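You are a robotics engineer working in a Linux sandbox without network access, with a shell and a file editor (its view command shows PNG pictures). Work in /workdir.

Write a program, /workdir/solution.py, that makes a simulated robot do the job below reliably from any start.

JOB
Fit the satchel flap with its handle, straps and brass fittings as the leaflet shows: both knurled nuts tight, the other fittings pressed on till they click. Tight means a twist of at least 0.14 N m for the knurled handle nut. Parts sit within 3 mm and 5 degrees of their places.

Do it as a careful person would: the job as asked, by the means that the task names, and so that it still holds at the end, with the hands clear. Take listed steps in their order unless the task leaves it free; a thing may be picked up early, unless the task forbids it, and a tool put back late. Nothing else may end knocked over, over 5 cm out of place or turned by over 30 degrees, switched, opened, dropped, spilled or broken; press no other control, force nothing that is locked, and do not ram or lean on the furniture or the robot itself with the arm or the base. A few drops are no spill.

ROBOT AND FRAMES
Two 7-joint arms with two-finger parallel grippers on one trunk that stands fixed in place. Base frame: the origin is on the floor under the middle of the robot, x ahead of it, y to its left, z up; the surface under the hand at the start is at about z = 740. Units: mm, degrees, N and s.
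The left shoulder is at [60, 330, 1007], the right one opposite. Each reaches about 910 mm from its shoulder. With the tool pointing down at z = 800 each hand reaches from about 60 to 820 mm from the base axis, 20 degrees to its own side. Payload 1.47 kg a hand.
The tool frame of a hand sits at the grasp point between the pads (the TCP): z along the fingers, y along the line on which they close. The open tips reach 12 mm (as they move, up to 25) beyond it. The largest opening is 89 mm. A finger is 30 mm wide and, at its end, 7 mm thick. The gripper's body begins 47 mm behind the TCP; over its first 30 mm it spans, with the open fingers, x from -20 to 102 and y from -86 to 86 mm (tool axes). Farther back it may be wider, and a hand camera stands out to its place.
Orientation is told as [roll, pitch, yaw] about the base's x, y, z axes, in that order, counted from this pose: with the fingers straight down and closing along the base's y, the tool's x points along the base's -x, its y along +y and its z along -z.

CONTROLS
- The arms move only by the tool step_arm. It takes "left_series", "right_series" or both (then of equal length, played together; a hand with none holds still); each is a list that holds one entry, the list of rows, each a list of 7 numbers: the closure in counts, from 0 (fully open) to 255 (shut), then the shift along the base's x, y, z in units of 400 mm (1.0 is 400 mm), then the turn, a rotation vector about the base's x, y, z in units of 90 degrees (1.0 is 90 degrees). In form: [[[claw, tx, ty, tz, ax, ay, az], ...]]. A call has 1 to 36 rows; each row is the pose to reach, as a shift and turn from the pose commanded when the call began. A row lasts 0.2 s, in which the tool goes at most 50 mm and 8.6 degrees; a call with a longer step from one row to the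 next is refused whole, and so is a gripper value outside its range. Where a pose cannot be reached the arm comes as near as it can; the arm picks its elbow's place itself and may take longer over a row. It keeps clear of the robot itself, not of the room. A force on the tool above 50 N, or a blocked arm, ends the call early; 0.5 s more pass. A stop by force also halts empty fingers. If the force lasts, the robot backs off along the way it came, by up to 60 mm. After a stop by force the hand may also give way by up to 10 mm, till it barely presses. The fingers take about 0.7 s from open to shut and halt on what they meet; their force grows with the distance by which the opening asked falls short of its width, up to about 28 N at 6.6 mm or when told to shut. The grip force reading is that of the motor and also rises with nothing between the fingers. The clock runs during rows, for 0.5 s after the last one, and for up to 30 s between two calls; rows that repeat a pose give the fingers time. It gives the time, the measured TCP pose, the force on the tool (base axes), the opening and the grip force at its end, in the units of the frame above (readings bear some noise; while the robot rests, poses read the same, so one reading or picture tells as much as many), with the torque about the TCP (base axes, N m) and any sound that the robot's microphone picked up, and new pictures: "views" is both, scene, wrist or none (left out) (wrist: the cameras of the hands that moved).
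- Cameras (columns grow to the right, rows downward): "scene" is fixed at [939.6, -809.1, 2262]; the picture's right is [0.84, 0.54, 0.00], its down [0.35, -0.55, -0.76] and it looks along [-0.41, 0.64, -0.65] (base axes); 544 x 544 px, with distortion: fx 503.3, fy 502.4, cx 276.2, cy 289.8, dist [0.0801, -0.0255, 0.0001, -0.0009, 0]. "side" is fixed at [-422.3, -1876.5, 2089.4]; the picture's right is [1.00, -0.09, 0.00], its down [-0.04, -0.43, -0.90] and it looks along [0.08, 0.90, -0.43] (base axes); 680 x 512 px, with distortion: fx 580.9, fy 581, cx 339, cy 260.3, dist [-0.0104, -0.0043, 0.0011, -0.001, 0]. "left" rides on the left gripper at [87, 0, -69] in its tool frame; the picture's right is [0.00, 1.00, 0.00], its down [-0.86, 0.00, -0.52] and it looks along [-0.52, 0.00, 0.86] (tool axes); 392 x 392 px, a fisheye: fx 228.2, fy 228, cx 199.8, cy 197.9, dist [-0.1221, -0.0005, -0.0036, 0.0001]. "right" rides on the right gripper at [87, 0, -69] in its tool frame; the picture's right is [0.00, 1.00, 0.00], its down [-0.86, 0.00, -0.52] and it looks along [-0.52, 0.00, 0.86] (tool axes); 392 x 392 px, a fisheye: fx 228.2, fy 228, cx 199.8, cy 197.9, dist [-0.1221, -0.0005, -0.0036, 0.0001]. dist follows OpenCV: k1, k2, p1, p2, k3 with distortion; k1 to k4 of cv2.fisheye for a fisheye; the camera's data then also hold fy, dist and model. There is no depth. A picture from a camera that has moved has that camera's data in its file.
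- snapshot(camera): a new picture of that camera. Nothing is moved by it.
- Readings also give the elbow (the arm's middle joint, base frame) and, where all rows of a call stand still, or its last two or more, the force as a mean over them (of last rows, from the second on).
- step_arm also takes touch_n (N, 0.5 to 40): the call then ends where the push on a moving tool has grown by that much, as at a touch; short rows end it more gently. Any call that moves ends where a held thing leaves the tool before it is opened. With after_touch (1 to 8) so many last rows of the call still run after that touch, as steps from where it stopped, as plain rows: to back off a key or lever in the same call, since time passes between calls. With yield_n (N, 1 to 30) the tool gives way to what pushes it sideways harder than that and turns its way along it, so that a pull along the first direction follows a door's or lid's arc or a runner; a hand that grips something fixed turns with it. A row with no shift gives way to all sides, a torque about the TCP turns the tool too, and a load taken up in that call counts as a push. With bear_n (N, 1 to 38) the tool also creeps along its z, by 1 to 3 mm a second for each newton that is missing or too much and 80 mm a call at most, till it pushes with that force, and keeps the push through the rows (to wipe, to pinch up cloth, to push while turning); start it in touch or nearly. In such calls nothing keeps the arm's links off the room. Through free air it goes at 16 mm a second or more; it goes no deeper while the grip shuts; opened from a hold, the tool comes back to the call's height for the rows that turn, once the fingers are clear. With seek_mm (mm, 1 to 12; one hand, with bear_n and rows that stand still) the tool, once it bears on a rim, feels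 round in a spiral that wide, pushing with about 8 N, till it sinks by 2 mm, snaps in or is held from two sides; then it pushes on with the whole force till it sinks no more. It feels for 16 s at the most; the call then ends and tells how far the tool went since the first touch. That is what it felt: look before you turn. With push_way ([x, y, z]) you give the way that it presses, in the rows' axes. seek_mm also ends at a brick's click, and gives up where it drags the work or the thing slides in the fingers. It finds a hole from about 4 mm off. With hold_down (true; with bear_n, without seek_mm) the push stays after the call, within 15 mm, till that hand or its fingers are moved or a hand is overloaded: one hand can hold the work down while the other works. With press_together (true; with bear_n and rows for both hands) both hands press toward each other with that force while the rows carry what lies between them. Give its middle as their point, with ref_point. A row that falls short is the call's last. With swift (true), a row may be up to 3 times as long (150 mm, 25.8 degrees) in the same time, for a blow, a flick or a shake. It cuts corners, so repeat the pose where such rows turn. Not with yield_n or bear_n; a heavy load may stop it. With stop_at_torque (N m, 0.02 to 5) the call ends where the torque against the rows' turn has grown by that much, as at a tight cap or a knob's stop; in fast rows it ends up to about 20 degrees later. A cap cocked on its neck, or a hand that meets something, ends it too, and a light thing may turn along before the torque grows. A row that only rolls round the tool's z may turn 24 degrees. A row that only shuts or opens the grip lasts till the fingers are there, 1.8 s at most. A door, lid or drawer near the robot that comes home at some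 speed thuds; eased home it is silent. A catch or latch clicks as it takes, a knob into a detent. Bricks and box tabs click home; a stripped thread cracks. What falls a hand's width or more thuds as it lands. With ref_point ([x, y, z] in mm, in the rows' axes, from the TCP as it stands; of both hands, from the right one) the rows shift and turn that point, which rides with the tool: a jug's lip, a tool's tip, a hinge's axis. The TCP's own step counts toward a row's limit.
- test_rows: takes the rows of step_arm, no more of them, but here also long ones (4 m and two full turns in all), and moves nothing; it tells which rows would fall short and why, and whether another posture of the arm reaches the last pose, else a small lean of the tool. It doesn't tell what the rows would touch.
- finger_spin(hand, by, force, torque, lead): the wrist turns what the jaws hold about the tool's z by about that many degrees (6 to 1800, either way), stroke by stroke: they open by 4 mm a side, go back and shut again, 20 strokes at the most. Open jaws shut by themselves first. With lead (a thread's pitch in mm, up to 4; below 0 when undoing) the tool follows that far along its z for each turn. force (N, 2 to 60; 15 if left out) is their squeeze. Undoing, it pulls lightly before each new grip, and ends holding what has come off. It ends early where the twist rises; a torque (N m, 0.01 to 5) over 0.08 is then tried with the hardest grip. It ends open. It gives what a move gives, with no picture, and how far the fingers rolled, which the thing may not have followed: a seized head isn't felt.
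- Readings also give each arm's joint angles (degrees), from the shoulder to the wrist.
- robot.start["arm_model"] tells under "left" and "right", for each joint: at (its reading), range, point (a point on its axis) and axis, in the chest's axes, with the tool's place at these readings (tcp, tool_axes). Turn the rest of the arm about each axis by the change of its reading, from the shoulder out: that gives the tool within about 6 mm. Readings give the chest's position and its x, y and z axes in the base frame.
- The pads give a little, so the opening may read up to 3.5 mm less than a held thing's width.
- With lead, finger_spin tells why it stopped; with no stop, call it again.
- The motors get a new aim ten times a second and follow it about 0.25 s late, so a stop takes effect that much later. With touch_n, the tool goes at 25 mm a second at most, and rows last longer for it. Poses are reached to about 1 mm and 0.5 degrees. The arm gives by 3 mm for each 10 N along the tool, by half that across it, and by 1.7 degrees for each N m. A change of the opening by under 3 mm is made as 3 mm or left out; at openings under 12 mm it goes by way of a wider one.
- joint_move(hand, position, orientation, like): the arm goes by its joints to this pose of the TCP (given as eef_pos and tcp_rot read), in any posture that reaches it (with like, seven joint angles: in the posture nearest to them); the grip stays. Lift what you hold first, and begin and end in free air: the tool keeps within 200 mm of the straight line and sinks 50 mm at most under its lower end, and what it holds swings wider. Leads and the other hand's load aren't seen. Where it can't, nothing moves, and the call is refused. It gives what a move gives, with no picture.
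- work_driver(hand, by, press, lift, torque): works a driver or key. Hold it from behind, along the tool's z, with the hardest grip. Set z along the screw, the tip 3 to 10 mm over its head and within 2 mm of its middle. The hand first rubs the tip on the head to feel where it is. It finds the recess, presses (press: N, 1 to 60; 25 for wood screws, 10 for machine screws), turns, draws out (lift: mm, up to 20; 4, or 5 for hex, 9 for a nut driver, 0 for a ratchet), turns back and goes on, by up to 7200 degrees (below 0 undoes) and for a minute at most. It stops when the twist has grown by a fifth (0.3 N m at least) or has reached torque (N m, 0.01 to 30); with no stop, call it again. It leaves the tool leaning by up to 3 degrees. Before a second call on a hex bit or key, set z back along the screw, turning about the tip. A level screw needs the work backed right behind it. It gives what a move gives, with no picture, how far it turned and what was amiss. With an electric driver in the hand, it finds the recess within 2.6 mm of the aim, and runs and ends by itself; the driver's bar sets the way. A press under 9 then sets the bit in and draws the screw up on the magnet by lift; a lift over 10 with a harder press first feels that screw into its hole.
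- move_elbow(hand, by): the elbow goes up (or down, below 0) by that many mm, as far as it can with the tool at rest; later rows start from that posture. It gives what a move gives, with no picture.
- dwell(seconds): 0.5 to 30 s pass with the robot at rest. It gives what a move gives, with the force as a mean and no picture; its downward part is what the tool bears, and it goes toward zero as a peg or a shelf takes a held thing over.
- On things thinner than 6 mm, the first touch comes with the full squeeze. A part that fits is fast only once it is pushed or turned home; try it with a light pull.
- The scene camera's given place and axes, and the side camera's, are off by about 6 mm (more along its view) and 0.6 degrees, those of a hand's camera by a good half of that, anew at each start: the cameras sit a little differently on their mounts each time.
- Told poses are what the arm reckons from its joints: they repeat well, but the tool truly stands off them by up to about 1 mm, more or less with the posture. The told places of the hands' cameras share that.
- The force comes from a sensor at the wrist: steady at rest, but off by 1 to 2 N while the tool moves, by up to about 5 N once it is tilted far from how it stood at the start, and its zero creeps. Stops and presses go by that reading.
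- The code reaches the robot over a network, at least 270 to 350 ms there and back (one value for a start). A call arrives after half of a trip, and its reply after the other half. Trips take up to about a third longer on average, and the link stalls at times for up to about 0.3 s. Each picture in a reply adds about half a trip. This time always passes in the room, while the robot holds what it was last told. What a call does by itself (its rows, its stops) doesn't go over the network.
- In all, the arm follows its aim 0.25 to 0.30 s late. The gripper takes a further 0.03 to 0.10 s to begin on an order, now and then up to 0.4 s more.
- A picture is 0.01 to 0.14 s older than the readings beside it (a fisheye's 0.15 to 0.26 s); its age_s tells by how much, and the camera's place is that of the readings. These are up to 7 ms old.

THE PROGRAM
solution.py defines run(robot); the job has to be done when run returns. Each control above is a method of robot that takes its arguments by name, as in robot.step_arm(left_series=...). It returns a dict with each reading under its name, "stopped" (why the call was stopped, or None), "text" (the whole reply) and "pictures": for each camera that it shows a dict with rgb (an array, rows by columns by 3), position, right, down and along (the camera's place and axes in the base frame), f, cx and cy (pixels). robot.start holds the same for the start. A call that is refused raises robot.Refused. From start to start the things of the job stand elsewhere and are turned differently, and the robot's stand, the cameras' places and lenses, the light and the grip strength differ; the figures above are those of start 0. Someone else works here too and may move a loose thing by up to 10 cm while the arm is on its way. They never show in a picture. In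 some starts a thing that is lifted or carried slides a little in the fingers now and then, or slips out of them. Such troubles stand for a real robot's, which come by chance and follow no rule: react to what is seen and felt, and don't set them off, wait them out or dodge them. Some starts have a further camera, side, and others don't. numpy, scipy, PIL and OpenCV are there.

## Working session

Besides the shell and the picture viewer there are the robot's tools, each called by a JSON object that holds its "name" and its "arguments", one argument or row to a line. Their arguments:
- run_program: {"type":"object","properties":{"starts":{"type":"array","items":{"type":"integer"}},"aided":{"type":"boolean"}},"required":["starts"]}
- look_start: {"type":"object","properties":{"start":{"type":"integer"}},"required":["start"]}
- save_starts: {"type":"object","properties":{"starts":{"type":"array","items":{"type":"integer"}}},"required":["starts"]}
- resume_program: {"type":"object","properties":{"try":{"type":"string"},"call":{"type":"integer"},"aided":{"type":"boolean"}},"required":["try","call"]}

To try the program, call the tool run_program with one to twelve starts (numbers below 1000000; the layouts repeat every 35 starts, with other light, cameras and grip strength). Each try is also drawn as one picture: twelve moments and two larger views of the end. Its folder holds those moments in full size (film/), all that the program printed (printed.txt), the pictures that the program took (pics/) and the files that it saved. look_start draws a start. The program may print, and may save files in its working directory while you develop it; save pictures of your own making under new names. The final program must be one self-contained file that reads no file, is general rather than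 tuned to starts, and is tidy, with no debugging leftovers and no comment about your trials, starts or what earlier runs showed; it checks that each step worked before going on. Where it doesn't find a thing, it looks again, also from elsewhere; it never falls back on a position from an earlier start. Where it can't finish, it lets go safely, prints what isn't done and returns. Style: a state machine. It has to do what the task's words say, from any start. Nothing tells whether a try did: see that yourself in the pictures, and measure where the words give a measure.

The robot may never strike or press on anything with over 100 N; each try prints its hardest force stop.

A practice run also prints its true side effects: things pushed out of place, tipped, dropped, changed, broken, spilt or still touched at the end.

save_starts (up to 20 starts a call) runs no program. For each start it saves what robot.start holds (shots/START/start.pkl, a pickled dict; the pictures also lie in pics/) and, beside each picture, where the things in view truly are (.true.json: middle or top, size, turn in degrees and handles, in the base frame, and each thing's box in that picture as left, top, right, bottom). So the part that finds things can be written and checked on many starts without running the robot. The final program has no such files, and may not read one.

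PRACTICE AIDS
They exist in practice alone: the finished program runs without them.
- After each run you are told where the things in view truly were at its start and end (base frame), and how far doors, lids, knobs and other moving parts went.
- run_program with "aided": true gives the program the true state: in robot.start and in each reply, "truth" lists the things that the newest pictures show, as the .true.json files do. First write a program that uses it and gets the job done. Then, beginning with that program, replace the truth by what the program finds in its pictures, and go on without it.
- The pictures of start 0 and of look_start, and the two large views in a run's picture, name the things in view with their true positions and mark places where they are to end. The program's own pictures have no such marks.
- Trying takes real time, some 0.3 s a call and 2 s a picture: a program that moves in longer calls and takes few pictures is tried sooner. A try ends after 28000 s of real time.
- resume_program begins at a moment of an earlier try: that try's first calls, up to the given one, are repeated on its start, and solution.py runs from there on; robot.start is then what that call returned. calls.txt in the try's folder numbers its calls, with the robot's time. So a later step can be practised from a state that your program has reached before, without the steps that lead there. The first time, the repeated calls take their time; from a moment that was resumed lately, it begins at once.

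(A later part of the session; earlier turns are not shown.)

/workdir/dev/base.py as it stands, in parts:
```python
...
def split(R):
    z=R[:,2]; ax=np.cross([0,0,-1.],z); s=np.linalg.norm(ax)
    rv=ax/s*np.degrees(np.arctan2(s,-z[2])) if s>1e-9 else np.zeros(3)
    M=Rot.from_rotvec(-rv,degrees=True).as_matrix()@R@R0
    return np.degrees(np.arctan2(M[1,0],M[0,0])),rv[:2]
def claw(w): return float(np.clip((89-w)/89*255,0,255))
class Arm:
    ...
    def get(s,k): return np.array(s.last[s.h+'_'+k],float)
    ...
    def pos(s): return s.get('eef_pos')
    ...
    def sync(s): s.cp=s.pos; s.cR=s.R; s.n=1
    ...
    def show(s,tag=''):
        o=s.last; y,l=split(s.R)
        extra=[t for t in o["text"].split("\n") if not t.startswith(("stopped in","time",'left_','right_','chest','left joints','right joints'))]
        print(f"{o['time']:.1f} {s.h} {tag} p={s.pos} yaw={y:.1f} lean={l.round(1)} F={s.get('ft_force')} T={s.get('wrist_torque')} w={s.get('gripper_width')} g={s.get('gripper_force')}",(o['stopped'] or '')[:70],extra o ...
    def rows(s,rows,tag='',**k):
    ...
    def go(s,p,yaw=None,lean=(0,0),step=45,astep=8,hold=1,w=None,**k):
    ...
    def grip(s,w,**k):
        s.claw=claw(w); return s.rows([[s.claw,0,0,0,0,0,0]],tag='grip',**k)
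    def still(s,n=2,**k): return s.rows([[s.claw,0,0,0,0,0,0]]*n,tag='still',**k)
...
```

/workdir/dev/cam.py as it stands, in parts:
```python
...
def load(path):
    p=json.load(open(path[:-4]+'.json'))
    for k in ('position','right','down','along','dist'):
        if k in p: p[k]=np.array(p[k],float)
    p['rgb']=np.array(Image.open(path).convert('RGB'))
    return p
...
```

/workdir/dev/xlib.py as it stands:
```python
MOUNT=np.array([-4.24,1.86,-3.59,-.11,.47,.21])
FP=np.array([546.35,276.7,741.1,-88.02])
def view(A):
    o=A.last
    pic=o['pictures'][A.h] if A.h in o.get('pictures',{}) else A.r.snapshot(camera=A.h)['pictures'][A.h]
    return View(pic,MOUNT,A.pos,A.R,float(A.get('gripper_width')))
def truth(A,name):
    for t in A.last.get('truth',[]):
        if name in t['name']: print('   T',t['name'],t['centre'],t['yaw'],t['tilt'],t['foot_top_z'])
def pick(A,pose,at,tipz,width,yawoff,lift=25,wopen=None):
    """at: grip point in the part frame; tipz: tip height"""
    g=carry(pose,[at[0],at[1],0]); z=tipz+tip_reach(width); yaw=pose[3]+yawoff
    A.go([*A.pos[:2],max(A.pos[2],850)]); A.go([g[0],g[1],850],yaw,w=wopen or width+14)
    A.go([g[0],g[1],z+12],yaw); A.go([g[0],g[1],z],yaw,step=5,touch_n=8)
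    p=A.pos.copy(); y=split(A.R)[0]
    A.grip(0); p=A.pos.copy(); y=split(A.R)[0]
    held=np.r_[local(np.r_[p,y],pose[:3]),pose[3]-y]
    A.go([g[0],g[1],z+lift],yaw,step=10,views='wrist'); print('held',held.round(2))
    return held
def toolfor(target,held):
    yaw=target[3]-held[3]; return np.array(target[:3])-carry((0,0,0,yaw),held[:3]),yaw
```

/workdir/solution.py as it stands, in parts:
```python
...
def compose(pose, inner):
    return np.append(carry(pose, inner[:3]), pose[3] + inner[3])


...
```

{"name": "run_program", "arguments": {
  "starts": [5],
  "aided": true
}}

```text
start 5: the program ran to its end; ended at 32 s after 14 calls; force stops 0; side effects: none; picture: runs/007_start5/film.png
truly, at the start (base frame, mm): satchel flap middle [546.0, 278.0, 753.0], turned -88.0 degrees; handle bar middle [511.0, 534.0, 756.0], turned -11.0 degrees; pointed strap middle [524.0, 592.0, 756.0], turned -101.0 degrees; pointed strap middle [535.0, 651.0, 756.0], turned -101.0 degrees; ring tab middle [611.0, 69.0, 758.0], turned 12.0 degrees; ring tab middle [624.0, 10.0, 758.0], turned 12.0 degrees; rolled handle middle [377.0, 321.0, 765.0], turned 92.0 degrees; knurled handle nut middle [456.0, 14.0, 748.0], turned -108.0 degrees; strap keeper middle [456.0, -135.0, 744.0], turned -7.0 degrees; knurled handle nut middle [431.0, -40.0, 748.0], turned 134.0 degrees; strap keeper middle [515.0, -183.0, 744.0], turned 139.0 degrees; rivet cap middle [324.0, 307.0, 745.0], turned -30.0 degrees; rivet cap middle [390.0, 104.0, 745.0], turned 8.0 degrees; rivet cap middle [391.0, 164.0, 745.0], turned 38.0 degrees; rivet cap middle [511.0, 54.0, 745.0], turned 131.0 degrees; rivet cap middle [486.0, -39.0, 745.0], turned 60.0 degrees
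truly, at the end (base frame, mm): satchel flap middle [546.0, 277.0, 753.0], turned -88.0 degrees; handle bar middle [617.0, 280.0, 747.0], turned -88.0 degrees; pointed strap middle [524.0, 592.0, 756.0], turned -101.0 degrees; pointed strap middle [535.0, 651.0, 756.0], turned -101.0 degrees; ring tab middle [611.0, 69.0, 758.0], turned 12.0 degrees; ring tab middle [624.0, 10.0, 758.0], turned 12.0 degrees; rolled handle middle [377.0, 321.0, 765.0], turned 92.0 degrees; knurled handle nut middle [456.0, 14.0, 748.0], turned -108.0 degrees; strap keeper middle [456.0, -135.0, 744.0], turned -7.0 degrees; knurled handle nut middle [431.0, -40.0, 748.0], turned 134.0 degrees; strap keeper middle [515.0, -183.0, 744.0], turned 139.0 degrees; rivet cap middle [324.0, 307.0, 745.0], turned -30.0 degrees; rivet cap middle [390.0, 104.0, 745.0], turned 8.0 degrees; rivet cap middle [391.0, 164.0, 745.0], turned 38.0 degrees; rivet cap middle [511.0, 54.0, 745.0], turned 131.0 degrees; rivet cap middle [486.0, -39.0, 745.0], turned 60.0 degrees
3.6 right home p=[ 349.6 -400.4 1000. ] yaw=179.9 lean=[ 0.1 -0.2] F=[0. 0. 0.] T=[-0.01  0.    0.  ] w=89.0 g=0.0  
7.7 left home p=[450.2 299.6 950. ] yaw=-179.8 lean=[-0.   0.2] F=[-0.1 -0.3  0.1] T=[ 0.05 -0.02  0.  ] w=89.0 g=0.0  
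9.0 left go p=[450.  299.7 950. ] yaw=-179.9 lean=[-0.   0.2] F=[-0.2 -0.3  0.2] T=[ 0.06 -0.03  0.01] w=89.0 g=0.1  
11.4 left go p=[511.4 533.7 849.8] yaw=168.5 lean=[ 0.1 -0.2] F=[ 0.3 -0.1  0.4] T=[0.03 0.06 0.  ] w=41.6 g=0.1  
12.9 left go p=[510.7 532.6 791. ] yaw=168.5 lean=[ 0.1 -0.2] F=[ 0.3 -0.4  0.1] T=[0.05 0.06 0.01] w=41.6 g=0.0  
14.6 left go p=[511.3 533.4 778.9] yaw=168.5 lean=[ 0.1 -0.2] F=[-0.3 -0.2  0.2] T=[ 0.04 -0.04  0.01] w=41.6 g=0.0  
16.4 left grip p=[511.4 533.4 779.2] yaw=168.8 lean=[ 0.1 -0.2] F=[-0.3  0.2  0.7] T=[ 0.02 -0.08  0.03] w=28.2 g=27.8  
18.1 left go p=[511.7 533.2 804.2] yaw=168.8 lean=[-0.2  0.1] F=[ 0.  -0.2 -0.3] T=[ 0.04  0.   -0.01] w=28.2 g=28.6  
held [-1.7000e-01  5.4000e-01 -2.5200e+01 -1.8004e+02]
19.6 left go p=[511.4 532.9 830.6] yaw=168.8 lean=[-0.2  0.1] F=[ 0.2 -0.4  0. ] T=[0.09 0.02 0.  ] w=28.2 g=27.8  
22.6 left go p=[616.3 278.8 830.2] yaw=92.0 lean=[-0.1  0.1] F=[ 0.  -0.3 -0.1] T=[0.05 0.   0.  ] w=28.2 g=27.9  
24.1 left go p=[616.5 279.5 793.7] yaw=92.0 lean=[-0.1  0.1] F=[ 0.2 -0.3  0.1] T=[0.05 0.04 0.01] w=28.2 g=27.3  
   T handle bar [616.0, 280.0, 771.0] -88.0 1 [768.0, 773.0]
  want [616.3  279.29 770.2 ] -268.02
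27.9 left go p=[617.1 279.1 769.9] yaw=92.1 lean=[-0.1 -0. ] F=[-1.7  0.1  3.9] T=[ 0.06 -0.03  0.03] w=28.2 g=28.2  
   T handle bar [617.0, 280.0, 747.0] -88.0 0 [745.0, 749.0]
   T satchel flap [546.0, 277.0, 753.0] -88.0 0 [740.0, 765.0]
29.8 left grip p=[617.  279.1 769.8] yaw=92.0 lean=[-0.1  0.1] F=[-0.4 -0.5  0.3] T=[ 0.08 -0.05  0.01] w=40.0 g=0.0  
31.3 left go p=[616.  279.2 820.7] yaw=92.0 lean=[-0.1  0.1] F=[ 0.  -0.2  0.1] T=[0.03 0.   0.  ] w=40.0 g=0.1  
   T handle bar [617.0, 280.0, 747.0] -88.0 0 [745.0, 749.0]
   T satchel flap [546.0, 277.0, 753.0] -88.0 0 [740.0, 765.0]
```

```bash
cd /workdir/dev; cat >> xlib.py <<'EOF'
def place(L,tgt,held,hover,name,down=-2,touch=5):
    p,yaw=toolfor(tgt,held)
    L.go([*L.pos[:2],max(L.pos[2],830)]); L.go([p[0],p[1],max(830,p[2]+hover)],yaw,step=30)
    L.go(p+[0,0,hover],yaw,views='wrist',hold=2); truth(L,name); print('  want',p.round(2),round(yaw,2))
    L.go(p+[0,0,down],yaw,step=2,touch_n=touch,views='wrist'); truth(L,name); truth(L,'flap')
    return p,yaw
EOF
cat > e7.py <<'EOF'
def run(robot):
    L=Arm(robot,'left'); L.claw=claw(40)
    for pose,t,yo in (((611.76,68.1,754,11.97),(115,70,0,0),180),((624.2,9.4,754,11.97),(-115,70,0,180),180)):
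        L.verbose=False
        held=pick(L,np.array(pose),(-13,0),754.7,24,yo); held[1]=0;held[3]=180
        tgt=compose(FP,np.array(t)); tgt[2]=749
        L.verbose=True
        p,yaw=place(L,tgt,held,20,'tab')
        L.grip(36); L.go(p+[0,0,50],yaw,views='wrist'); truth(L,'tab'); truth(L,'flap')
    held=pick(L,np.array([377.16,319.6,740,91.62]),(0,0),774,15,0,wopen=40,lift=40); held[1]=0;held[3]=0
    tgt=compose(FP,np.array([0,70,0,0])); tgt[2]=753; tgt[3]+=180
    p,yaw=place(L,tgt,held,16,'rolled')
    L.grip(40); L.go(p+[0,0,60],yaw,views='wrist'); truth(L,'rolled'); truth(L,'flap')
EOF
cat base.py p[0-9]_*.py xlib.py e7.py > ../solution.py; cat ../runs/007_start5/calls.txt | cut -c1-100
```

```text
1 3.6 s joint_move
2 7.7 s joint_move
3 9.0 s step_arm
4 11.4 s step_arm
5 12.9 s step_arm
6 14.6 s step_arm
7 16.4 s step_arm
8 18.1 s step_arm
9 19.6 s step_arm
10 22.6 s step_arm
11 24.1 s step_arm
12 27.9 s step_arm
13 29.8 s step_arm
14 31.3 s step_arm
```

{"name": "resume_program", "arguments": {
  "try": "007_start5",
  "call": 14,
  "aided": true
}}

```text
start 5: the program ran to its end; ended at 108 s after 37 calls; force stops 0; side effects: none; picture: runs/008_start5/film.png
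truly, at the start (base frame, mm): satchel flap middle [546.0, 278.0, 753.0], turned -88.0 degrees; handle bar middle [511.0, 534.0, 756.0], turned -11.0 degrees; pointed strap middle [524.0, 592.0, 756.0], turned -101.0 degrees; pointed strap middle [535.0, 651.0, 756.0], turned -101.0 degrees; ring tab middle [611.0, 69.0, 758.0], turned 12.0 degrees; ring tab middle [624.0, 10.0, 758.0], turned 12.0 degrees; rolled handle middle [377.0, 321.0, 765.0], turned 92.0 degrees; knurled handle nut middle [456.0, 14.0, 748.0], turned -108.0 degrees; strap keeper middle [456.0, -135.0, 744.0], turned -7.0 degrees; knurled handle nut middle [431.0, -40.0, 748.0], turned 134.0 degrees; strap keeper middle [515.0, -183.0, 744.0], turned 139.0 degrees; rivet cap middle [324.0, 307.0, 745.0], turned -30.0 degrees; rivet cap middle [390.0, 104.0, 745.0], turned 8.0 degrees; rivet cap middle [391.0, 164.0, 745.0], turned 38.0 degrees; rivet cap middle [511.0, 54.0, 745.0], turned 131.0 degrees; rivet cap middle [486.0, -39.0, 745.0], turned 60.0 degrees
truly, at the end (base frame, mm): satchel flap middle [546.0, 277.0, 753.0], turned -88.0 degrees; handle bar middle [617.0, 279.0, 747.0], turned -88.0 degrees; pointed strap middle [524.0, 592.0, 756.0], turned -101.0 degrees; pointed strap middle [535.0, 651.0, 756.0], turned -101.0 degrees; ring tab middle [620.0, 165.0, 753.0], turned -88.0 degrees; ring tab middle [613.0, 394.0, 753.0], turned 92.0 degrees; rolled handle middle [616.0, 280.0, 778.0], turned 92.0 degrees; knurled handle nut middle [456.0, 14.0, 748.0], turned -108.0 degrees; strap keeper middle [456.0, -135.0, 744.0], turned -7.0 degrees; knurled handle nut middle [431.0, -40.0, 748.0], turned 134.0 degrees; strap keeper middle [515.0, -183.0, 744.0], turned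 139.0 degrees; rivet cap middle [324.0, 307.0, 745.0], turned -30.0 degrees; rivet cap middle [390.0, 104.0, 745.0], turned 8.0 degrees; rivet cap middle [391.0, 164.0, 745.0], turned 38.0 degrees; rivet cap middle [511.0, 54.0, 745.0], turned 131.0 degrees; rivet cap middle [486.0, -39.0, 745.0], turned 60.0 degrees
 by as muc 
   T ring tab [620.0, 165.0, 753.0] -88.0 0 [749.0, 758.0]
   T ring tab [613.0, 394.0, 754.0] 92.0 0 [749.0, 758.0]
   T satchel flap [546.0, 277.0, 753.0] -88.0 0 [740.0, 765.0]
79.3 left grip p=[612.9 380.3 774.5] yaw=-88.1 lean=[0.2 0. ] F=[ 0.  -0.2  0.2] T=[0.03 0.02 0.  ] w=36.5 g=0.0  
80.8 left go p=[613.  381.1 824.2] yaw=-88.1 lean=[ 0.2 -0.1] F=[ 0.  -0.6 -0.1] T=[0.08 0.   0.  ] w=36.5 g=0.0  
   T ring tab [620.0, 165.0, 753.0] -88.0 0 [749.0, 758.0]
   T ring tab [613.0, 394.0, 753.0] 92.0 0 [749.0, 758.0]
   T satchel flap [546.0, 277.0, 753.0] -88.0 0 [740.0, 765.0]
82.3 left go p=[612.9 380.9 849.8] yaw=-88.2 lean=[-0.1 -0. ] F=[-0.2 -0.5  0.2] T=[ 0.08 -0.03 -0.01] w=36.5 g=0.0  
86.8 left go p=[428.  332.9 849.8] yaw=130.7 lean=[ 0.1 -0.2] F=[ 0.3 -0.2  0.1] T=[ 0.04  0.04 -0.01] w=40.3 g=0.1  
88.9 left go p=[377.2 320.1 849.7] yaw=91.7 lean=[-0.1 -0.1] F=[-0.1 -0.4 -0.1] T=[ 0.07 -0.01  0.01] w=40.3 g=0.2  
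90.3 left go p=[377.3 319.6 810.8] yaw=91.8 lean=[0.2 0. ] F=[ 0.2 -0.4  0.3] T=[0.05 0.03 0.  ] w=40.3 g=0.0  
92.0 left go p=[377.3 319.3 799. ] yaw=91.8 lean=[0.3 0. ] F=[ 0.  -0.3  0.2] T=[0.05 0.01 0.  ] w=40.3 g=0.1  
93.6 left grip p=[377.3 319.3 799. ] yaw=91.8 lean=[0.3 0. ] F=[ 0.  -0.3  0.1] T=[ 0.04 -0.01  0.  ] w=14.1 g=28.3  
95.4 left go p=[377.5 319.6 839.1] yaw=91.8 lean=[0.2 0. ] F=[-0.2 -0.3 -0.2] T=[ 0.05 -0.02 -0.01] w=14.1 g=28.0  
held [  0.3    0.13 -59.    -0.18]
96.9 left go p=[377.3 319.6 838.8] yaw=91.8 lean=[0.3 0. ] F=[-0.1 -0.2 -0.2] T=[ 0.04 -0.01 -0.01] w=14.1 g=27.9  
99.8 left go p=[616.1 278.1 830. ] yaw=91.8 lean=[0.2 0. ] F=[-0.4 -0.3 -0.2] T=[ 0.05 -0.06 -0.01] w=14.1 g=28.3  
101.3 left go p=[616.8 278.9 827.9] yaw=91.8 lean=[0.2 0. ] F=[-0.5 -0.4  0. ] T=[ 0.06 -0.09 -0.01] w=14.1 g=28.2  
   T rolled handle [616.0, 281.0, 794.0] 92.0 0 [767.0, 820.0]
  want [616.32 278.81 812.  ] 91.98
104.4 left go p=[616.6 278.3 811.9] yaw=91.8 lean=[ 0.2 -0.1] F=[-1.3 -0.6  3.7] T=[0.09 0.02 0.  ] w=14.1 g=27.5  
   T rolled handle [616.0, 280.0, 778.0] 92.0 0 [751.0, 804.0]
   T satchel flap [546.0, 277.0, 753.0] -88.0 0 [740.0, 765.0]
106.5 left grip p=[616.6 278.3 811.9] yaw=91.8 lean=[0.2 0. ] F=[-0.1 -0.5  0. ] T=[ 0.09 -0.01 -0.01] w=39.0 g=0.0  
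108.0 left go p=[616.  278.7 872.7] yaw=91.7 lean=[ 0.2 -0.1] F=[-0.2 -0.5  0. ] T=[ 0.07 -0.04  0.  ] w=39.7 g=0.2  
   T rolled handle [616.0, 280.0, 778.0] 92.0 0 [751.0, 804.0]
   T satchel flap [546.0, 277.0, 753.0] -88.0 0 [740.0, 765.0]
```

```bash
cd /workdir/dev; cat > e8.py <<'EOF'
def run(robot):
    L=Arm(robot,'left'); L.claw=claw(40)
    L.verbose=False
    held=pick(L,np.array([455.24,13.34,740,0]),(0,0),744,19,180); held[1]=0;held[3]=180
    L.verbose=True
    tgt=compose(FP,np.array([86,70,0,0])); tgt[2]=757; tgt[3]=0
    L.go([*L.pos[:2],850])
    p,yaw=place(L,tgt,held,14,'nut')
    for k in range(3):
        L.last=robot.finger_spin(hand='left',by=720,force=15,torque=0.2,lead=1.0); print(L.last['text']); L.sync(); L.show('spin')
        o=robot.snapshot(camera='left'); L.last['truth']=o['truth']; truth(L,'nut'); truth(L,'flap')
    print([t for t in o['truth'] if 'nut' in t['name']])
EOF
cat base.py p[0-9]_*.py xlib.py e8.py > ../solution.py; tail -1 ../runs/008_start5/calls.txt | cut -c1-100
```

```text
51 108.0 s step_arm
```

{"name": "resume_program", "arguments": {
  "try": "008_start5",
  "call": 51,
  "aided": true
}}

```text
start 5: the program ran to its end; ended at 266 s after 17 calls; force stops 0; side effects: none; picture: runs/009_start5/film.png
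truly, at the start (base frame, mm): satchel flap middle [546.0, 278.0, 753.0], turned -88.0 degrees; handle bar middle [511.0, 534.0, 756.0], turned -11.0 degrees; pointed strap middle [524.0, 592.0, 756.0], turned -101.0 degrees; pointed strap middle [535.0, 651.0, 756.0], turned -101.0 degrees; ring tab middle [611.0, 69.0, 758.0], turned 12.0 degrees; ring tab middle [624.0, 10.0, 758.0], turned 12.0 degrees; rolled handle middle [377.0, 321.0, 765.0], turned 92.0 degrees; knurled handle nut middle [456.0, 14.0, 748.0], turned -108.0 degrees; strap keeper middle [456.0, -135.0, 744.0], turned -7.0 degrees; knurled handle nut middle [431.0, -40.0, 748.0], turned 134.0 degrees; strap keeper middle [515.0, -183.0, 744.0], turned 139.0 degrees; rivet cap middle [324.0, 307.0, 745.0], turned -30.0 degrees; rivet cap middle [390.0, 104.0, 745.0], turned 8.0 degrees; rivet cap middle [391.0, 164.0, 745.0], turned 38.0 degrees; rivet cap middle [511.0, 54.0, 745.0], turned 131.0 degrees; rivet cap middle [486.0, -39.0, 745.0], turned 60.0 degrees
truly, at the end (base frame, mm): satchel flap middle [547.0, 279.0, 753.0], turned -88.0 degrees; handle bar middle [617.0, 281.0, 747.0], turned -88.0 degrees; pointed strap middle [524.0, 592.0, 756.0], turned -101.0 degrees; pointed strap middle [535.0, 651.0, 756.0], turned -101.0 degrees; ring tab middle [621.0, 167.0, 753.0], turned -88.0 degrees; ring tab middle [613.0, 395.0, 753.0], turned 92.0 degrees; rolled handle middle [617.0, 282.0, 778.0], turned 92.0 degrees; knurled handle nut middle [620.0, 196.0, 765.0], turned -105.0 degrees; strap keeper middle [456.0, -135.0, 744.0], turned -7.0 degrees; knurled handle nut middle [431.0, -40.0, 748.0], turned 134.0 degrees; strap keeper middle [515.0, -183.0, 744.0], turned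 139.0 degrees; rivet cap middle [324.0, 307.0, 745.0], turned -30.0 degrees; rivet cap middle [390.0, 104.0, 745.0], turned 8.0 degrees; rivet cap middle [391.0, 164.0, 745.0], turned 38.0 degrees; rivet cap middle [511.0, 54.0, 745.0], turned 131.0 degrees; rivet cap middle [486.0, -39.0, 745.0], turned 60.0 degrees
, -0.37, 0.32]
left_wrist_torque: [0.08, -0.07, 0.0]
left_gripper_width: 28.8
left_gripper_force: 0.0
left_joint angles: [-16.0, 37.8, 33.9, 102.4, -27.3, 47.1, -149.1]
left_elbow: [274.0, 361.1, 1212.1]
right_eef_pos: [349.9, -400.4, 1000.2]
right_tcp_rot: [-0.1, 0.2, -179.9]
right_ft_force: [-0.1, 0.1, 0.2]
right_mean force: [-0.14, 0.05, 0.21]
right_wrist_torque: [-0.01, -0.02, 0.01]
right_gripper_width: 89.0
right_gripper_force: 0.0
right_joint angles: [-13.0, -35.7, -0.6, 143.1, -0.2, 72.4, -13.5]
right_elbow: [-65.0, -302.0, 1276.1]
chest position: [-0.0, -0.2, 1007.1]
chest axes: [[1.0, 0.0, 0.0], [0.0, 1.0, 0.0], [0.0, 0.0, 1.0]]
fingers rolled: 720.0
strokes: 5
216.6 left spin p=[619.9 194.4 789.9] yaw=-0.1 lean=[-0.6 -1. ] F=[-0.5 -0.5  0.3] T=[ 0.08 -0.07  0.  ] w=28.8 g=0.0  ['fingers rolled: 720.0', 'strokes: 5']
   T knurled handle nut [620.0, 195.0, 767.0] -104.0 0 [759.0, 775.0]
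   T knurled handle nut [431.0, -40.0, 748.0] 134.0 0 [740.0, 756.0]
   T satchel flap [547.0, 278.0, 753.0] -88.0 0 [740.0, 765.0]
time: 265.0
left_eef_pos: [620.0, 196.2, 788.4]
left_tcp_rot: [-1.0, -1.2, -0.7]
left_ft_force: [-0.1, -0.6, 0.7]
left_mean force: [-0.13, -0.74, 0.63]
left_wrist_torque: [0.1, 0.0, 0.0]
left_gripper_width: 28.8
left_gripper_force: 0.1
left_joint angles: [-17.8, 38.4, 35.6, 102.7, -28.7, 46.7, -149.1]
left_elbow: [273.9, 367.0, 1210.1]
right_eef_pos: [349.9, -400.4, 1000.2]
right_tcp_rot: [-0.1, 0.2, -179.9]
right_ft_force: [0.0, 0.0, 0.2]
right_mean force: [0.0, 0.04, 0.12]
right_wrist_torque: [0.01, 0.0, 0.01]
right_gripper_width: 89.0
right_gripper_force: 0.1
right_joint angles: [-13.0, -35.7, -0.6, 143.1, -0.2, 72.4, -13.5]
right_elbow: [-65.0, -302.0, 1276.1]
chest position: [-0.0, -0.2, 1007.1]
chest axes: [[1.0, 0.0, 0.0], [0.0, 1.0, 0.0], [0.0, 0.0, 1.0]]
fingers rolled: 720.0
strokes: 5
265.0 left spin p=[620.  196.2 788.4] yaw=-0.7 lean=[-1.  -1.2] F=[-0.1 -0.6  0.7] T=[0.1 0.  0. ] w=28.8 g=0.1  ['fingers rolled: 720.0', 'strokes: 5']
   T knurled handle nut [620.0, 196.0, 765.0] -105.0 0 [757.0, 773.0]
   T knurled handle nut [431.0, -40.0, 748.0] 134.0 0 [740.0, 756.0]
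   T satchel flap [547.0, 279.0, 753.0] -88.0 0 [740.0, 765.0]
[{'name': 'knurled handle nut', 'centre': [620.0, 196.0, 765.0], 'size': [19.0, 19.0, 16.0], 'yaw': -105.0, 'tilt': 0, 'foot_top_z': [757.0, 773.0]}, {'name': 'knurled handle nut', 'centre': [431.0, -40.0, 748.0], 'size': [19.0, 19.0, 16.0], 'yaw': 134.0, 'tilt': 0, 'foot_top_z': [740.0, 756.0]}]
```

```bash
cd /workdir/dev; grep -v "^left_\|^right_\|^chest\|^time" ../runs/009_start5/printed.txt | cut -c1-220; cat > e9.py <<'EOF'
def run(robot):
    L=Arm(robot,'left'); L.claw=claw(29)
    for k in range(2):
        L.last=robot.finger_spin(hand='left',by=720,force=15,torque=0.2,lead=1.0); L.sync(); L.show('spin'); print(L.last.keys())
        o=robot.snapshot(camera='left'); L.last['truth']=o['truth']; truth(L,'nut'); truth(L,'flap')
EOF
cat base.py p[0-9]_*.py xlib.py e9.py > ../solution.py; tail -1 ../runs/009_start5/calls.txt | cut -c1-100
```

```text
held [  0.66   0.66 -28.4  179.8 ]
120.8 left go p=[454.6  13.3 849.5] yaw=-179.9 lean=[-0.1 -0.1] F=[ 0.1 -0.5 -0.2] T=[0.08 0.02 0.  ] w=18.2 g=27.7  
122.1 left go p=[454.5  13.3 849.3] yaw=-179.8 lean=[-0.1 -0.1] F=[ 0.1 -0.6 -0.2] T=[0.1  0.02 0.  ] w=18.2 g=27.4  
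125.0 left go p=[620.2 193.6 829.6] yaw=-179.8 lean=[-0.1 -0.1] F=[-0.2 -0.6 -0.1] T=[ 0.1  -0.03  0.  ] w=18.2 g=27.9  
126.5 left go p=[619.7 193.6 799. ] yaw=-179.9 lean=[-0.1 -0.1] F=[ 0.  -0.6  0. ] T=[0.09 0.01 0.01] w=18.2 g=28.0  
   T knurled handle nut [620.0, 193.0, 779.0] -108.0 0 [771.0, 787.0]
   T knurled handle nut [431.0, -40.0, 748.0] 134.0 0 [740.0, 756.0]
  want [619.94 193.17 785.4 ] -180.0
128.8 left go p=[620.1 192.9 792.6] yaw=-179.9 lean=[-0.1 -0.1] F=[-0.4 -0.6  0.3] T=[0.11 0.01 0.01] w=18.2 g=28.0 stopped in row 6 (left hand): the force on the tool changed by as much 
   T knurled handle nut [620.0, 193.0, 773.0] -108.0 0 [764.0, 781.0]
   T knurled handle nut [431.0, -40.0, 748.0] 134.0 0 [740.0, 756.0]
   T satchel flap [546.0, 277.0, 753.0] -88.0 0 [740.0, 765.0]
fingers rolled: 720.0
strokes: 5
168.9 left spin p=[620.4 193.8 791.8] yaw=0.0 lean=[ 0.  -0.7] F=[ 0.2 -0.2  0.3] T=[ 0.05  0.01 -0.01] w=28.8 g=0.0  ['fingers rolled: 720.0', 'strokes: 5']
   T knurled handle nut [620.0, 194.0, 768.0] -102.0 0 [760.0, 776.0]
   T knurled handle nut [431.0, -40.0, 748.0] 134.0 0 [740.0, 756.0]
   T satchel flap [547.0, 277.0, 753.0] -88.0 0 [740.0, 765.0]
fingers rolled: 720.0
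strokes: 5
216.6 left spin p=[619.9 194.4 789.9] yaw=-0.1 lean=[-0.6 -1. ] F=[-0.5 -0.5  0.3] T=[ 0.08 -0.07  0.  ] w=28.8 g=0.0  ['fingers rolled: 720.0', 'strokes: 5']
   T knurled handle nut [620.0, 195.0, 767.0] -104.0 0 [759.0, 775.0]
   T knurled handle nut [431.0, -40.0, 748.0] 134.0 0 [740.0, 756.0]
   T satchel flap [547.0, 278.0, 753.0] -88.0 0 [740.0, 765.0]
fingers rolled: 720.0
strokes: 5
265.0 left spin p=[620.  196.2 788.4] yaw=-0.7 lean=[-1.  -1.2] F=[-0.1 -0.6  0.7] T=[0.1 0.  0. ] w=28.8 g=0.1  ['fingers rolled: 720.0', 'strokes: 5']
   T knurled handle nut [620.0, 196.0, 765.0] -105.0 0 [757.0, 773.0]
   T knurled handle nut [431.0, -40.0, 748.0] 134.0 0 [740.0, 756.0]
   T satchel flap [547.0, 279.0, 753.0] -88.0 0 [740.0, 765.0]
[{'name': 'knurled handle nut', 'centre': [620.0, 196.0, 765.0], 'size': [19.0, 19.0, 16.0], 'yaw': -105.0, 'tilt': 0, 'foot_top_z': [757.0, 773.0]}, {'name': 'knurled handle nut', 'centre': [431.0, -40.0, 748.0], 'size'
68 265.4 s snapshot
```

{"name": "resume_program", "arguments": {
  "try": "009_start5",
  "call": 68,
  "aided": true
}}

```text
start 5: the program ran to its end; ended at 369 s after 4 calls; force stops 0; side effects: none; picture: runs/010_start5/film.png
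truly, at the start (base frame, mm): satchel flap middle [546.0, 278.0, 753.0], turned -88.0 degrees; handle bar middle [511.0, 534.0, 756.0], turned -11.0 degrees; pointed strap middle [524.0, 592.0, 756.0], turned -101.0 degrees; pointed strap middle [535.0, 651.0, 756.0], turned -101.0 degrees; ring tab middle [611.0, 69.0, 758.0], turned 12.0 degrees; ring tab middle [624.0, 10.0, 758.0], turned 12.0 degrees; rolled handle middle [377.0, 321.0, 765.0], turned 92.0 degrees; knurled handle nut middle [456.0, 14.0, 748.0], turned -108.0 degrees; strap keeper middle [456.0, -135.0, 744.0], turned -7.0 degrees; knurled handle nut middle [431.0, -40.0, 748.0], turned 134.0 degrees; strap keeper middle [515.0, -183.0, 744.0], turned 139.0 degrees; rivet cap middle [324.0, 307.0, 745.0], turned -30.0 degrees; rivet cap middle [390.0, 104.0, 745.0], turned 8.0 degrees; rivet cap middle [391.0, 164.0, 745.0], turned 38.0 degrees; rivet cap middle [511.0, 54.0, 745.0], turned 131.0 degrees; rivet cap middle [486.0, -39.0, 745.0], turned 60.0 degrees
truly, at the end (base frame, mm): satchel flap middle [548.0, 284.0, 753.0], turned -89.0 degrees; handle bar middle [618.0, 285.0, 747.0], turned -89.0 degrees; pointed strap middle [524.0, 592.0, 756.0], turned -101.0 degrees; pointed strap middle [535.0, 651.0, 756.0], turned -101.0 degrees; ring tab middle [619.0, 171.0, 753.0], turned -89.0 degrees; ring tab middle [617.0, 399.0, 753.0], turned 91.0 degrees; rolled handle middle [617.0, 286.0, 778.0], turned 91.0 degrees; knurled handle nut middle [619.0, 199.0, 765.0], turned 35.0 degrees; strap keeper middle [456.0, -135.0, 744.0], turned -7.0 degrees; knurled handle nut middle [431.0, -40.0, 748.0], turned 134.0 degrees; strap keeper middle [515.0, -183.0, 744.0], turned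 139.0 degrees; rivet cap middle [324.0, 307.0, 745.0], turned -30.0 degrees; rivet cap middle [390.0, 104.0, 745.0], turned 8.0 degrees; rivet cap middle [391.0, 164.0, 745.0], turned 38.0 degrees; rivet cap middle [511.0, 54.0, 745.0], turned 131.0 degrees; rivet cap middle [486.0, -39.0, 745.0], turned 60.0 degrees
297.1 left spin p=[619.3 196.9 788.1] yaw=140.3 lean=[-0.5 -1.3] F=[-0.3 -1.   0.7] T=[ 0.15 -0.04  0.01] w=28.8 g=0.0 the twist at the wrist rose to the torque asked for ['fingers rolled: 203.0', 'strokes: 4', 'stopped: the twist at the wrist rose to the torque asked for']
dict_keys(['stopped', 'text', 'time', 'left_eef_pos', 'left_tcp_rot', 'left_ft_force', 'left_mean force', 'left_wrist_torque', 'left_gripper_width', 'left_gripper_force', 'left_joint angles', 'left_elbow', 'right_eef_pos', 'right_tcp_rot', 'right_ft_force', 'right_mean force', 'right_wrist_torque', 'right_gripper_width', 'right_gripper_force', 'right_joint angles', 'right_elbow', 'chest position', 'chest axes', 'fingers rolled', 'strokes', 'truth', 'pictures'])
   T knurled handle nut [620.0, 196.0, 765.0] 39.0 0 [757.0, 773.0]
   T knurled handle nut [431.0, -40.0, 748.0] 134.0 0 [740.0, 756.0]
   T satchel flap [548.0, 280.0, 753.0] -88.0 0 [740.0, 765.0]
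368.5 left spin p=[618.6 199.  787.9] yaw=-105.8 lean=[-0.5 -1. ] F=[ 0.3 -0.8  0.2] T=[0.11 0.04 0.  ] w=28.8 g=0.1 the twist at the wrist rose to the torque asked for ['fingers rolled: 341.0', 'strokes: 10', 'stopped: the twist at the wrist rose to the torque asked for']
dict_keys(['stopped', 'text', 'time', 'left_eef_pos', 'left_tcp_rot', 'left_ft_force', 'left_mean force', 'left_wrist_torque', 'left_gripper_width', 'left_gripper_force', 'left_joint angles', 'left_elbow', 'right_eef_pos', 'right_tcp_rot', 'right_ft_force', 'right_mean force', 'right_wrist_torque', 'right_gripper_width', 'right_gripper_force', 'right_joint angles', 'right_elbow', 'chest position', 'chest axes', 'fingers rolled', 'strokes', 'truth', 'pictures'])
   T knurled handle nut [619.0, 199.0, 765.0] 35.0 0 [757.0, 773.0]
   T knurled handle nut [431.0, -40.0, 748.0] 134.0 0 [740.0, 756.0]
   T satchel flap [548.0, 284.0, 753.0] -89.0 0 [740.0, 765.0]
```

```bash
cd /workdir/dev; cat > e10.py <<'EOF'
def nt(L):
    o=L.r.snapshot(camera='left')
    print('   ',[(t['centre'],t['yaw']) for t in o['truth'] if ('nut' in t['name'] and t['centre'][2]>755) or 'flap' in t['name']])
def run(robot):
    print({k:[j['range'] for j in v['joints']] if 'joints' in v else v for k,v in robot.start.get('arm_model',{}).items()})
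    L=Arm(robot,'left'); L.claw=claw(29); L.verbose=False
    p=L.pos.copy(); p[2]=786
    L.go(p,300); L.grip(0)
    for y in range(270,10,-15):
        L.go(p,y,hold=2); print(y,round(split(L.R)[0]%360,1),L.get('wrist_torque'),L.get('ft_force'),L.last['text'].split('\n')[-1][:60] if 'sound' in L.last['text'] else '')
        if y%60==0: nt(L)
    for y in range(20,70,4):
        L.go(p,y,hold=2); print(y,round(split(L.R)[0]%360,1),L.get('wrist_torque'),L.get('ft_force'))
    nt(L)
EOF
cat base.py p[0-9]_*.py xlib.py e10.py > ../solution.py; python -c "
import pickle;s=pickle.load(open('/workdir/shots/0/start.pkl','rb'));m=s['arm_model']['left'];print(m)"
```

```text
{'at': [-83.68, -24.48, 58.39, 123.67, 21.93, 71.1, 144.81], 'range': [[-175.0, 175.0], [-116.0, 118.0], [-175.0, 175.0], [-3.0, 181.0], [-175.0, 175.0], [-95.0, 178.0], [-175.0, 175.0]], 'point': [[60.0, 330.0, 0.0], [60.0, 330.0, 0.0], [46.6, 209.3, 266.7], [93.8, 229.3, 278.1], [394.4, 405.7, 235.2], [394.4, 405.7, 235.2], [456.6, 449.4, 138.2]], 'axis': [[0.0, 0.0, -1.0], [-0.9939, 0.1101, 0.0], [0.0456, 0.4118, -0.9101], [-0.4356, 0.8281, 0.3529], [-0.7735, -0.5449, 0.3238], [-0.576, 0.8174, -0.0005], [-0.0003, 0.0004, 1.0]], 'slides': [False, False, False, False, False, False, False], 'tcp': [456.6, 449.4, -11.6], 'tool_axes': [[-1.0, 0.0004, -0.0003], [0.0004, 1.0, -0.0004], [0.0003, -0.0004, -1.0]]}
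```

{"name": "resume_program", "arguments": {
  "try": "009_start5",
  "call": 68,
  "aided": true
}}

```text
start 5: the program ran to its end; ended at 331 s after 39 calls; force stops 0; side effects: bag nut0 is still touched; picture: runs/011_start5/film.png
truly, at the start (base frame, mm): satchel flap middle [546.0, 278.0, 753.0], turned -88.0 degrees; handle bar middle [511.0, 534.0, 756.0], turned -11.0 degrees; pointed strap middle [524.0, 592.0, 756.0], turned -101.0 degrees; pointed strap middle [535.0, 651.0, 756.0], turned -101.0 degrees; ring tab middle [611.0, 69.0, 758.0], turned 12.0 degrees; ring tab middle [624.0, 10.0, 758.0], turned 12.0 degrees; rolled handle middle [377.0, 321.0, 765.0], turned 92.0 degrees; knurled handle nut middle [456.0, 14.0, 748.0], turned -108.0 degrees; strap keeper middle [456.0, -135.0, 744.0], turned -7.0 degrees; knurled handle nut middle [431.0, -40.0, 748.0], turned 134.0 degrees; strap keeper middle [515.0, -183.0, 744.0], turned 139.0 degrees; rivet cap middle [324.0, 307.0, 745.0], turned -30.0 degrees; rivet cap middle [390.0, 104.0, 745.0], turned 8.0 degrees; rivet cap middle [391.0, 164.0, 745.0], turned 38.0 degrees; rivet cap middle [511.0, 54.0, 745.0], turned 131.0 degrees; rivet cap middle [486.0, -39.0, 745.0], turned 60.0 degrees
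truly, at the end (base frame, mm): satchel flap middle [549.0, 278.0, 753.0], turned -91.0 degrees; handle bar middle [620.0, 277.0, 747.0], turned -91.0 degrees; pointed strap middle [524.0, 592.0, 756.0], turned -101.0 degrees; pointed strap middle [535.0, 651.0, 756.0], turned -101.0 degrees; ring tab middle [618.0, 163.0, 753.0], turned -91.0 degrees; ring tab middle [621.0, 391.0, 753.0], turned 89.0 degrees; rolled handle middle [619.0, 278.0, 778.0], turned 89.0 degrees; knurled handle nut middle [618.0, 191.0, 765.0], turned 78.0 degrees; strap keeper middle [456.0, -135.0, 744.0], turned -7.0 degrees; knurled handle nut middle [431.0, -40.0, 748.0], turned 134.0 degrees; strap keeper middle [515.0, -183.0, 744.0], turned 139.0 degrees; rivet cap middle [324.0, 307.0, 745.0], turned -30.0 degrees; rivet cap middle [390.0, 104.0, 745.0], turned 8.0 degrees; rivet cap middle [391.0, 164.0, 745.0], turned 38.0 degrees; rivet cap middle [511.0, 54.0, 745.0], turned 131.0 degrees; rivet cap middle [486.0, -39.0, 745.0], turned 60.0 degrees
]]}, 'right': {'at': [26.31, -2.46, 5.42, 111.54, 0.25, 70.92, -148.34], 'range': [[-175.0, 175.0], [-116.0, 118.0], [-175.0, 175.0], [-3.0, 181.0], [-175.0, 175.0], [-95.0, 178.0], [-175.0, 175.0]], 'point': [[60.0, -330.0, 0.0], [60.0, -330.0, 0.0], [48.7, -335.6, 292.7], [93.3, -308.0, 295.0], [390.3, -124.6, 256.2], [390.3, -124.6, 256.2], [455.0, -84.8, 159.1]], 'axis': [[0.0, 0.0, 1.0], [-0.4432, 0.8964, 0.0], [-0.0384, -0.019, 0.9991], [-0.5258, 0.8506, -0.0041], [0.8045, 0.4957, -0.3271], [-0.5246, 0.8514, 0.0], [-0.0002, -0.0001, -1.0]], 'slides': [False, False, False, False, False, False, False], 'tcp': [454.9, -84.8, 9.3], 'tool_axes': [[-1.0, 0.0004, 0.0002], [0.0004, 1.0, -0.0001], [-0.0002, -0.0001, -1.0]]}}
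270 269.9 [ 0.1  -0.01 -0.02] [-0.1 -0.9  0.5] 
255 254.9 [ 0.13 -0.04 -0.01] [-0.1 -0.9  0.2] 
240 240.3 [ 0.08 -0.01 -0.02] [ 0.2 -0.8  0.3] 
    [([547.0, 279.0, 753.0], -88.0), ([620.0, 196.0, 766.0], -165.0)]
225 225.1 [ 0.08 -0.02 -0.02] [-0.1 -0.7  0.1] 
210 209.8 [ 0.04 -0.04 -0.02] [ 0.1 -0.7  0. ] 
195 195.3 [ 0.05 -0.04  0.02] [-0.3 -0.5  0.3] 
180 180.0 [ 0.1  -0.02 -0.02] [ 0.2 -0.9  0.1] 
    [([547.0, 280.0, 753.0], -88.0), ([620.0, 196.0, 766.0], 135.0)]
165 165.0 [ 0.06  0.   -0.01] [ 0.  -0.6  0.4] 
150 150.2 [ 0.09  0.01 -0.02] [ 0.1 -0.6  0.2] 
135 135.1 [ 0.12 -0.02 -0.01] [ 0.1 -1.   0.1] 
120 119.8 [0.21 0.   0.01] [ 0.  -1.3  0.7] 
    [([547.0, 280.0, 753.0], -88.0), ([620.0, 196.0, 766.0], 75.0)]
105 105.3 [ 0.09 -0.04  0.05] [-0.1 -1.   0.2] 
90 90.2 [ 0.06 -0.05  0.06] [-0.1 -1.1  0. ] 
75 75.3 [0.16 0.03 0.1 ] [-0.3 -1.   0.6] 
60 59.9 [ 0.03 -0.07 -0.03] [ 0.2 -0.8  0. ] 
    [([549.0, 281.0, 753.0], -90.0), ([620.0, 195.0, 766.0], 39.0)]
45 45.2 [0.2  0.06 0.13] [-0.4 -1.   0.2] 
30 30.1 [ 0.17  0.   -0.02] [ 0.3 -1.2  0.2] 
15 14.9 [ 0.22 -0.01  0.11] [-0.4 -1.4  0.5] 
20 19.9 [ 0.03 -0.08 -0.04] [ 0.  -0.6  0.1]
24 23.8 [ 0.11 -0.09 -0.12] [-0.1 -0.5 -0.1]
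28 27.9 [ 0.08  0.02 -0.1 ] [ 0.5 -0.2  0.5]
32 31.8 [ 0.09 -0.05 -0.05] [-0.3 -0.2  0. ]
36 35.8 [ 0.18  0.1  -0.09] [ 0.4 -0.3  0.6]
40 39.9 [ 0.15  0.   -0.1 ] [ 0.2 -0.7  0.3]
44 43.7 [ 0.1   0.03 -0.05] [ 0.3 -0.4 -0.1]
48 47.9 [ 0.16  0.06 -0.04] [ 0.1 -0.4  0.2]
52 51.9 [ 0.07 -0.03 -0.04] [ 0.  -0.2  0.1]
56 55.9 [ 0.14  0.02 -0.05] [ 0.2 -0.6  0.2]
60 59.9 [ 0.18  0.02 -0.01] [-0.3 -0.2  0.5]
64 63.8 [ 0.18  0.   -0.01] [ 0.4 -1.7  0.4]
68 68.0 [ 0.17  0.06 -0.03] [0.5 1.  0.4]
    [([549.0, 278.0, 753.0], -91.0), ([618.0, 191.0, 765.0], 78.0)]
```

```bash
cd /workdir/dev; cat > e10.py <<'EOF'
def nt(L):
    o=L.r.snapshot(camera='left')
    print('   ',[(t['centre'],t['yaw']) for t in o['truth'] if ('nut' in t['name'] and t['centre'][2]>755) or 'flap' in t['name']])
def run(robot):
    L=Arm(robot,'left'); L.claw=claw(29); L.verbose=False
    p=L.pos.copy(); p[2]=786
    for tq,st in ((.06,3),(.1,3),(.14,3),(.18,3),(.22,3),(.26,3),(.26,8),(.3,8),(.35,8),(.4,8)):
        L.grip(29); L.go(p,270,hold=2); L.grip(0); t0=L.get('wrist_torque')[2]
        n=30 if tq>.07 else 36; st=st if tq>.07 else 7
        L.rows([[255,0,0,0,0,0,-st*i/90] for i in range(1,n+1 if st<8 else 13)],stop_at_torque=tq)
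        print(tq,st,'turned',round(270-split(L.R)[0]%360,1),t0,L.get('wrist_torque'),L.get('ft_force'),L.get('gripper_width'),(L.last['stopped'] or '')[:90],[k for k in L.last if 'sound' in k])
        nt(L)
EOF
cat base.py p[0-9]_*.py xlib.py e10.py > ../solution.py
```

```text
(no output)
```

{"name": "resume_program", "arguments": {
  "try": "009_start5",
  "call": 68,
  "aided": true
}}

```text
start 5: the program ran to its end; ended at 386 s after 52 calls; force stops 0; side effects: bag nut0 is still touched; picture: runs/012_start5/film.png
truly, at the start (base frame, mm): satchel flap middle [546.0, 278.0, 753.0], turned -88.0 degrees; handle bar middle [511.0, 534.0, 756.0], turned -11.0 degrees; pointed strap middle [524.0, 592.0, 756.0], turned -101.0 degrees; pointed strap middle [535.0, 651.0, 756.0], turned -101.0 degrees; ring tab middle [611.0, 69.0, 758.0], turned 12.0 degrees; ring tab middle [624.0, 10.0, 758.0], turned 12.0 degrees; rolled handle middle [377.0, 321.0, 765.0], turned 92.0 degrees; knurled handle nut middle [456.0, 14.0, 748.0], turned -108.0 degrees; strap keeper middle [456.0, -135.0, 744.0], turned -7.0 degrees; knurled handle nut middle [431.0, -40.0, 748.0], turned 134.0 degrees; strap keeper middle [515.0, -183.0, 744.0], turned 139.0 degrees; rivet cap middle [324.0, 307.0, 745.0], turned -30.0 degrees; rivet cap middle [390.0, 104.0, 745.0], turned 8.0 degrees; rivet cap middle [391.0, 164.0, 745.0], turned 38.0 degrees; rivet cap middle [511.0, 54.0, 745.0], turned 131.0 degrees; rivet cap middle [486.0, -39.0, 745.0], turned 60.0 degrees
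truly, at the end (base frame, mm): satchel flap middle [547.0, 280.0, 753.0], turned -88.0 degrees; handle bar middle [618.0, 282.0, 747.0], turned -88.0 degrees; pointed strap middle [524.0, 592.0, 756.0], turned -101.0 degrees; pointed strap middle [535.0, 651.0, 756.0], turned -101.0 degrees; ring tab middle [620.0, 168.0, 753.0], turned -88.0 degrees; ring tab middle [614.0, 396.0, 753.0], turned 92.0 degrees; rolled handle middle [617.0, 283.0, 778.0], turned 91.0 degrees; knurled handle nut middle [620.0, 196.0, 765.0], turned 37.0 degrees; strap keeper middle [456.0, -135.0, 744.0], turned -7.0 degrees; knurled handle nut middle [431.0, -40.0, 748.0], turned 134.0 degrees; strap keeper middle [515.0, -183.0, 744.0], turned 139.0 degrees; rivet cap middle [324.0, 307.0, 745.0], turned -30.0 degrees; rivet cap middle [390.0, 104.0, 745.0], turned 8.0 degrees; rivet cap middle [391.0, 164.0, 745.0], turned 38.0 degrees; rivet cap middle [511.0, 54.0, 745.0], turned 131.0 degrees; rivet cap middle [486.0, -39.0, 745.0], turned 60.0 degrees
0.06 7 turned 181.9 0.01 [ 0.08 -0.02 -0.05] [-0.1 -0.9  0.2] 18.2 stopped in row 27 (left hand): the torque grew by the amount asked; the commanded pose is  []
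    [([547.0, 280.0, 753.0], -88.0), ([620.0, 197.0, 765.0], 73.0)]
0.1 3 turned 10.6 -0.01 [ 0.11 -0.05 -0.06] [ 0.  -0.7  0.8] 18.2 stopped in row 4 (left hand): the torque grew by the amount asked; the commanded pose is n []
    [([547.0, 280.0, 753.0], -88.0), ([620.0, 197.0, 765.0], 63.0)]
0.14 3 turned 19.2 0.0 [ 0.13  0.07 -0.07] [-1.  -0.4  1.8] 18.2 stopped in row 7 (left hand): the torque grew by the amount asked; the commanded pose is n []
    [([547.0, 280.0, 753.0], -88.0), ([620.0, 197.0, 765.0], 56.0)]
0.18 3 turned 29.2 0.01 [ 0.09  0.01 -0.05] [ 0.1 -0.7  0.4] 18.2 stopped in row 11 (left hand): the torque grew by the amount asked; the commanded pose is  []
    [([547.0, 280.0, 753.0], -88.0), ([620.0, 197.0, 765.0], 48.0)]
0.22 3 turned 37.2 0.01 [ 0.1  -0.01 -0.04] [-0.2 -0.5  0.4] 18.9 stopped in row 14 (left hand): the torque grew by the amount asked; the commanded pose is  []
    [([547.0, 280.0, 753.0], -88.0), ([620.0, 196.0, 765.0], 42.0)]
0.26 3 turned 89.7 -0.02 [0.04 0.01 0.  ] [ 0.7 -1.1  0.1] 18.9  []
    [([547.0, 280.0, 753.0], -88.0), ([619.0, 196.0, 765.0], 40.0)]
0.26 8 turned 95.7 0.02 [0.16 0.02 0.08] [ 0.1 -0.9  0.1] 18.2  []
    [([547.0, 280.0, 753.0], -88.0), ([620.0, 196.0, 765.0], 39.0)]
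0.3 8 turned 95.9 0.0 [0.1  0.07 0.13] [ 0.3 -0.8  0.2] 18.2  []
    [([547.0, 280.0, 753.0], -88.0), ([620.0, 196.0, 765.0], 39.0)]
0.35 8 turned 95.9 -0.01 [ 0.09 -0.01  0.13] [-0.1 -0.8  0.4] 18.2  []
    [([547.0, 280.0, 753.0], -88.0), ([620.0, 196.0, 765.0], 38.0)]
0.4 8 turned 95.9 -0.03 [0.06 0.05 0.09] [ 0.4 -0.5  0.6] 18.2  []
    [([547.0, 280.0, 753.0], -88.0), ([620.0, 196.0, 765.0], 37.0)]
```

```bash
cd /workdir/dev; cat > e11.py <<'EOF'
FP[:]=[547.3,279.7,741,-88.3]
def near(L,name,p):
    for t in L.last.get('truth',[]):
        if name in t['name'] and np.hypot(*(np.array(t['centre'][:2])-p[:2]))<25: print('   T',t['name'],t['centre'],t['yaw'],t['tilt'],t['foot_top_z'],'aim',np.round(p[:2],1))
def run(robot):
    L=Arm(robot,'left'); L.verbose=False; L.grip(30); L.go([*L.pos[:2],850],180)
    for pose,t in (((535.3,650.6,754,-11.31),(-85,-59,0,90)),((523.6,591.8,754,-11.31),(85,-59,0,90))):
        held=pick(L,np.array(pose),(2,0),754.7,22,180); held[1]=0;held[3]=180
        tgt=compose(FP,np.array(t)); tgt[2]=745
        p,yaw=toolfor(tgt,held)
        L.go([*L.pos[:2],850]); L.go([*p[:2],850],yaw); L.go(p+[0,0,15],yaw,views='wrist',hold=2)
        L.go(p+[0,0,-2],yaw,step=2,touch_n=5,views='wrist'); L.show(); near(L,'strap',tgt)
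        L.grip(34); L.go(p+[0,0,60],yaw)
    for pose,t,off in (((390.7,103.3,740,0),(85,5),0),((391,164,740,0),(85,-32),1.2),((324,307,740,0),(-85,5),2.2)):
        held=pick(L,np.array(pose),(0,0),741.5,14,180); held[1]=0;held[3]=180
        tgt=compose(FP,np.array([*t,0,0])); tgt[2]=749; tgt[3]=0; tgt[1]+=off
        p,yaw=toolfor(tgt,held)
        L.go([*L.pos[:2],850]); L.go([*p[:2],850],yaw); L.go(p+[0,0,12],yaw,views='wrist',hold=2); print('seat z',p[2])
        L.go(p+[0,0,-2],yaw,step=2,touch_n=3,views='wrist'); L.show(); near(L,'cap',tgt)
        for f in (8,16,24,32):
            L.still(6,bear_n=f,views='wrist'); L.show(f); near(L,'cap',tgt)
        L.grip(26); L.go(p+[0,0,60],yaw,views='wrist'); near(L,'cap',tgt); truth(L,'flap')
EOF
cat base.py p[0-9]_*.py xlib.py e11.py > ../solution.py; tail -1 ../runs/012_start5/calls.txt
```

```text
120 385.4 s snapshot
```

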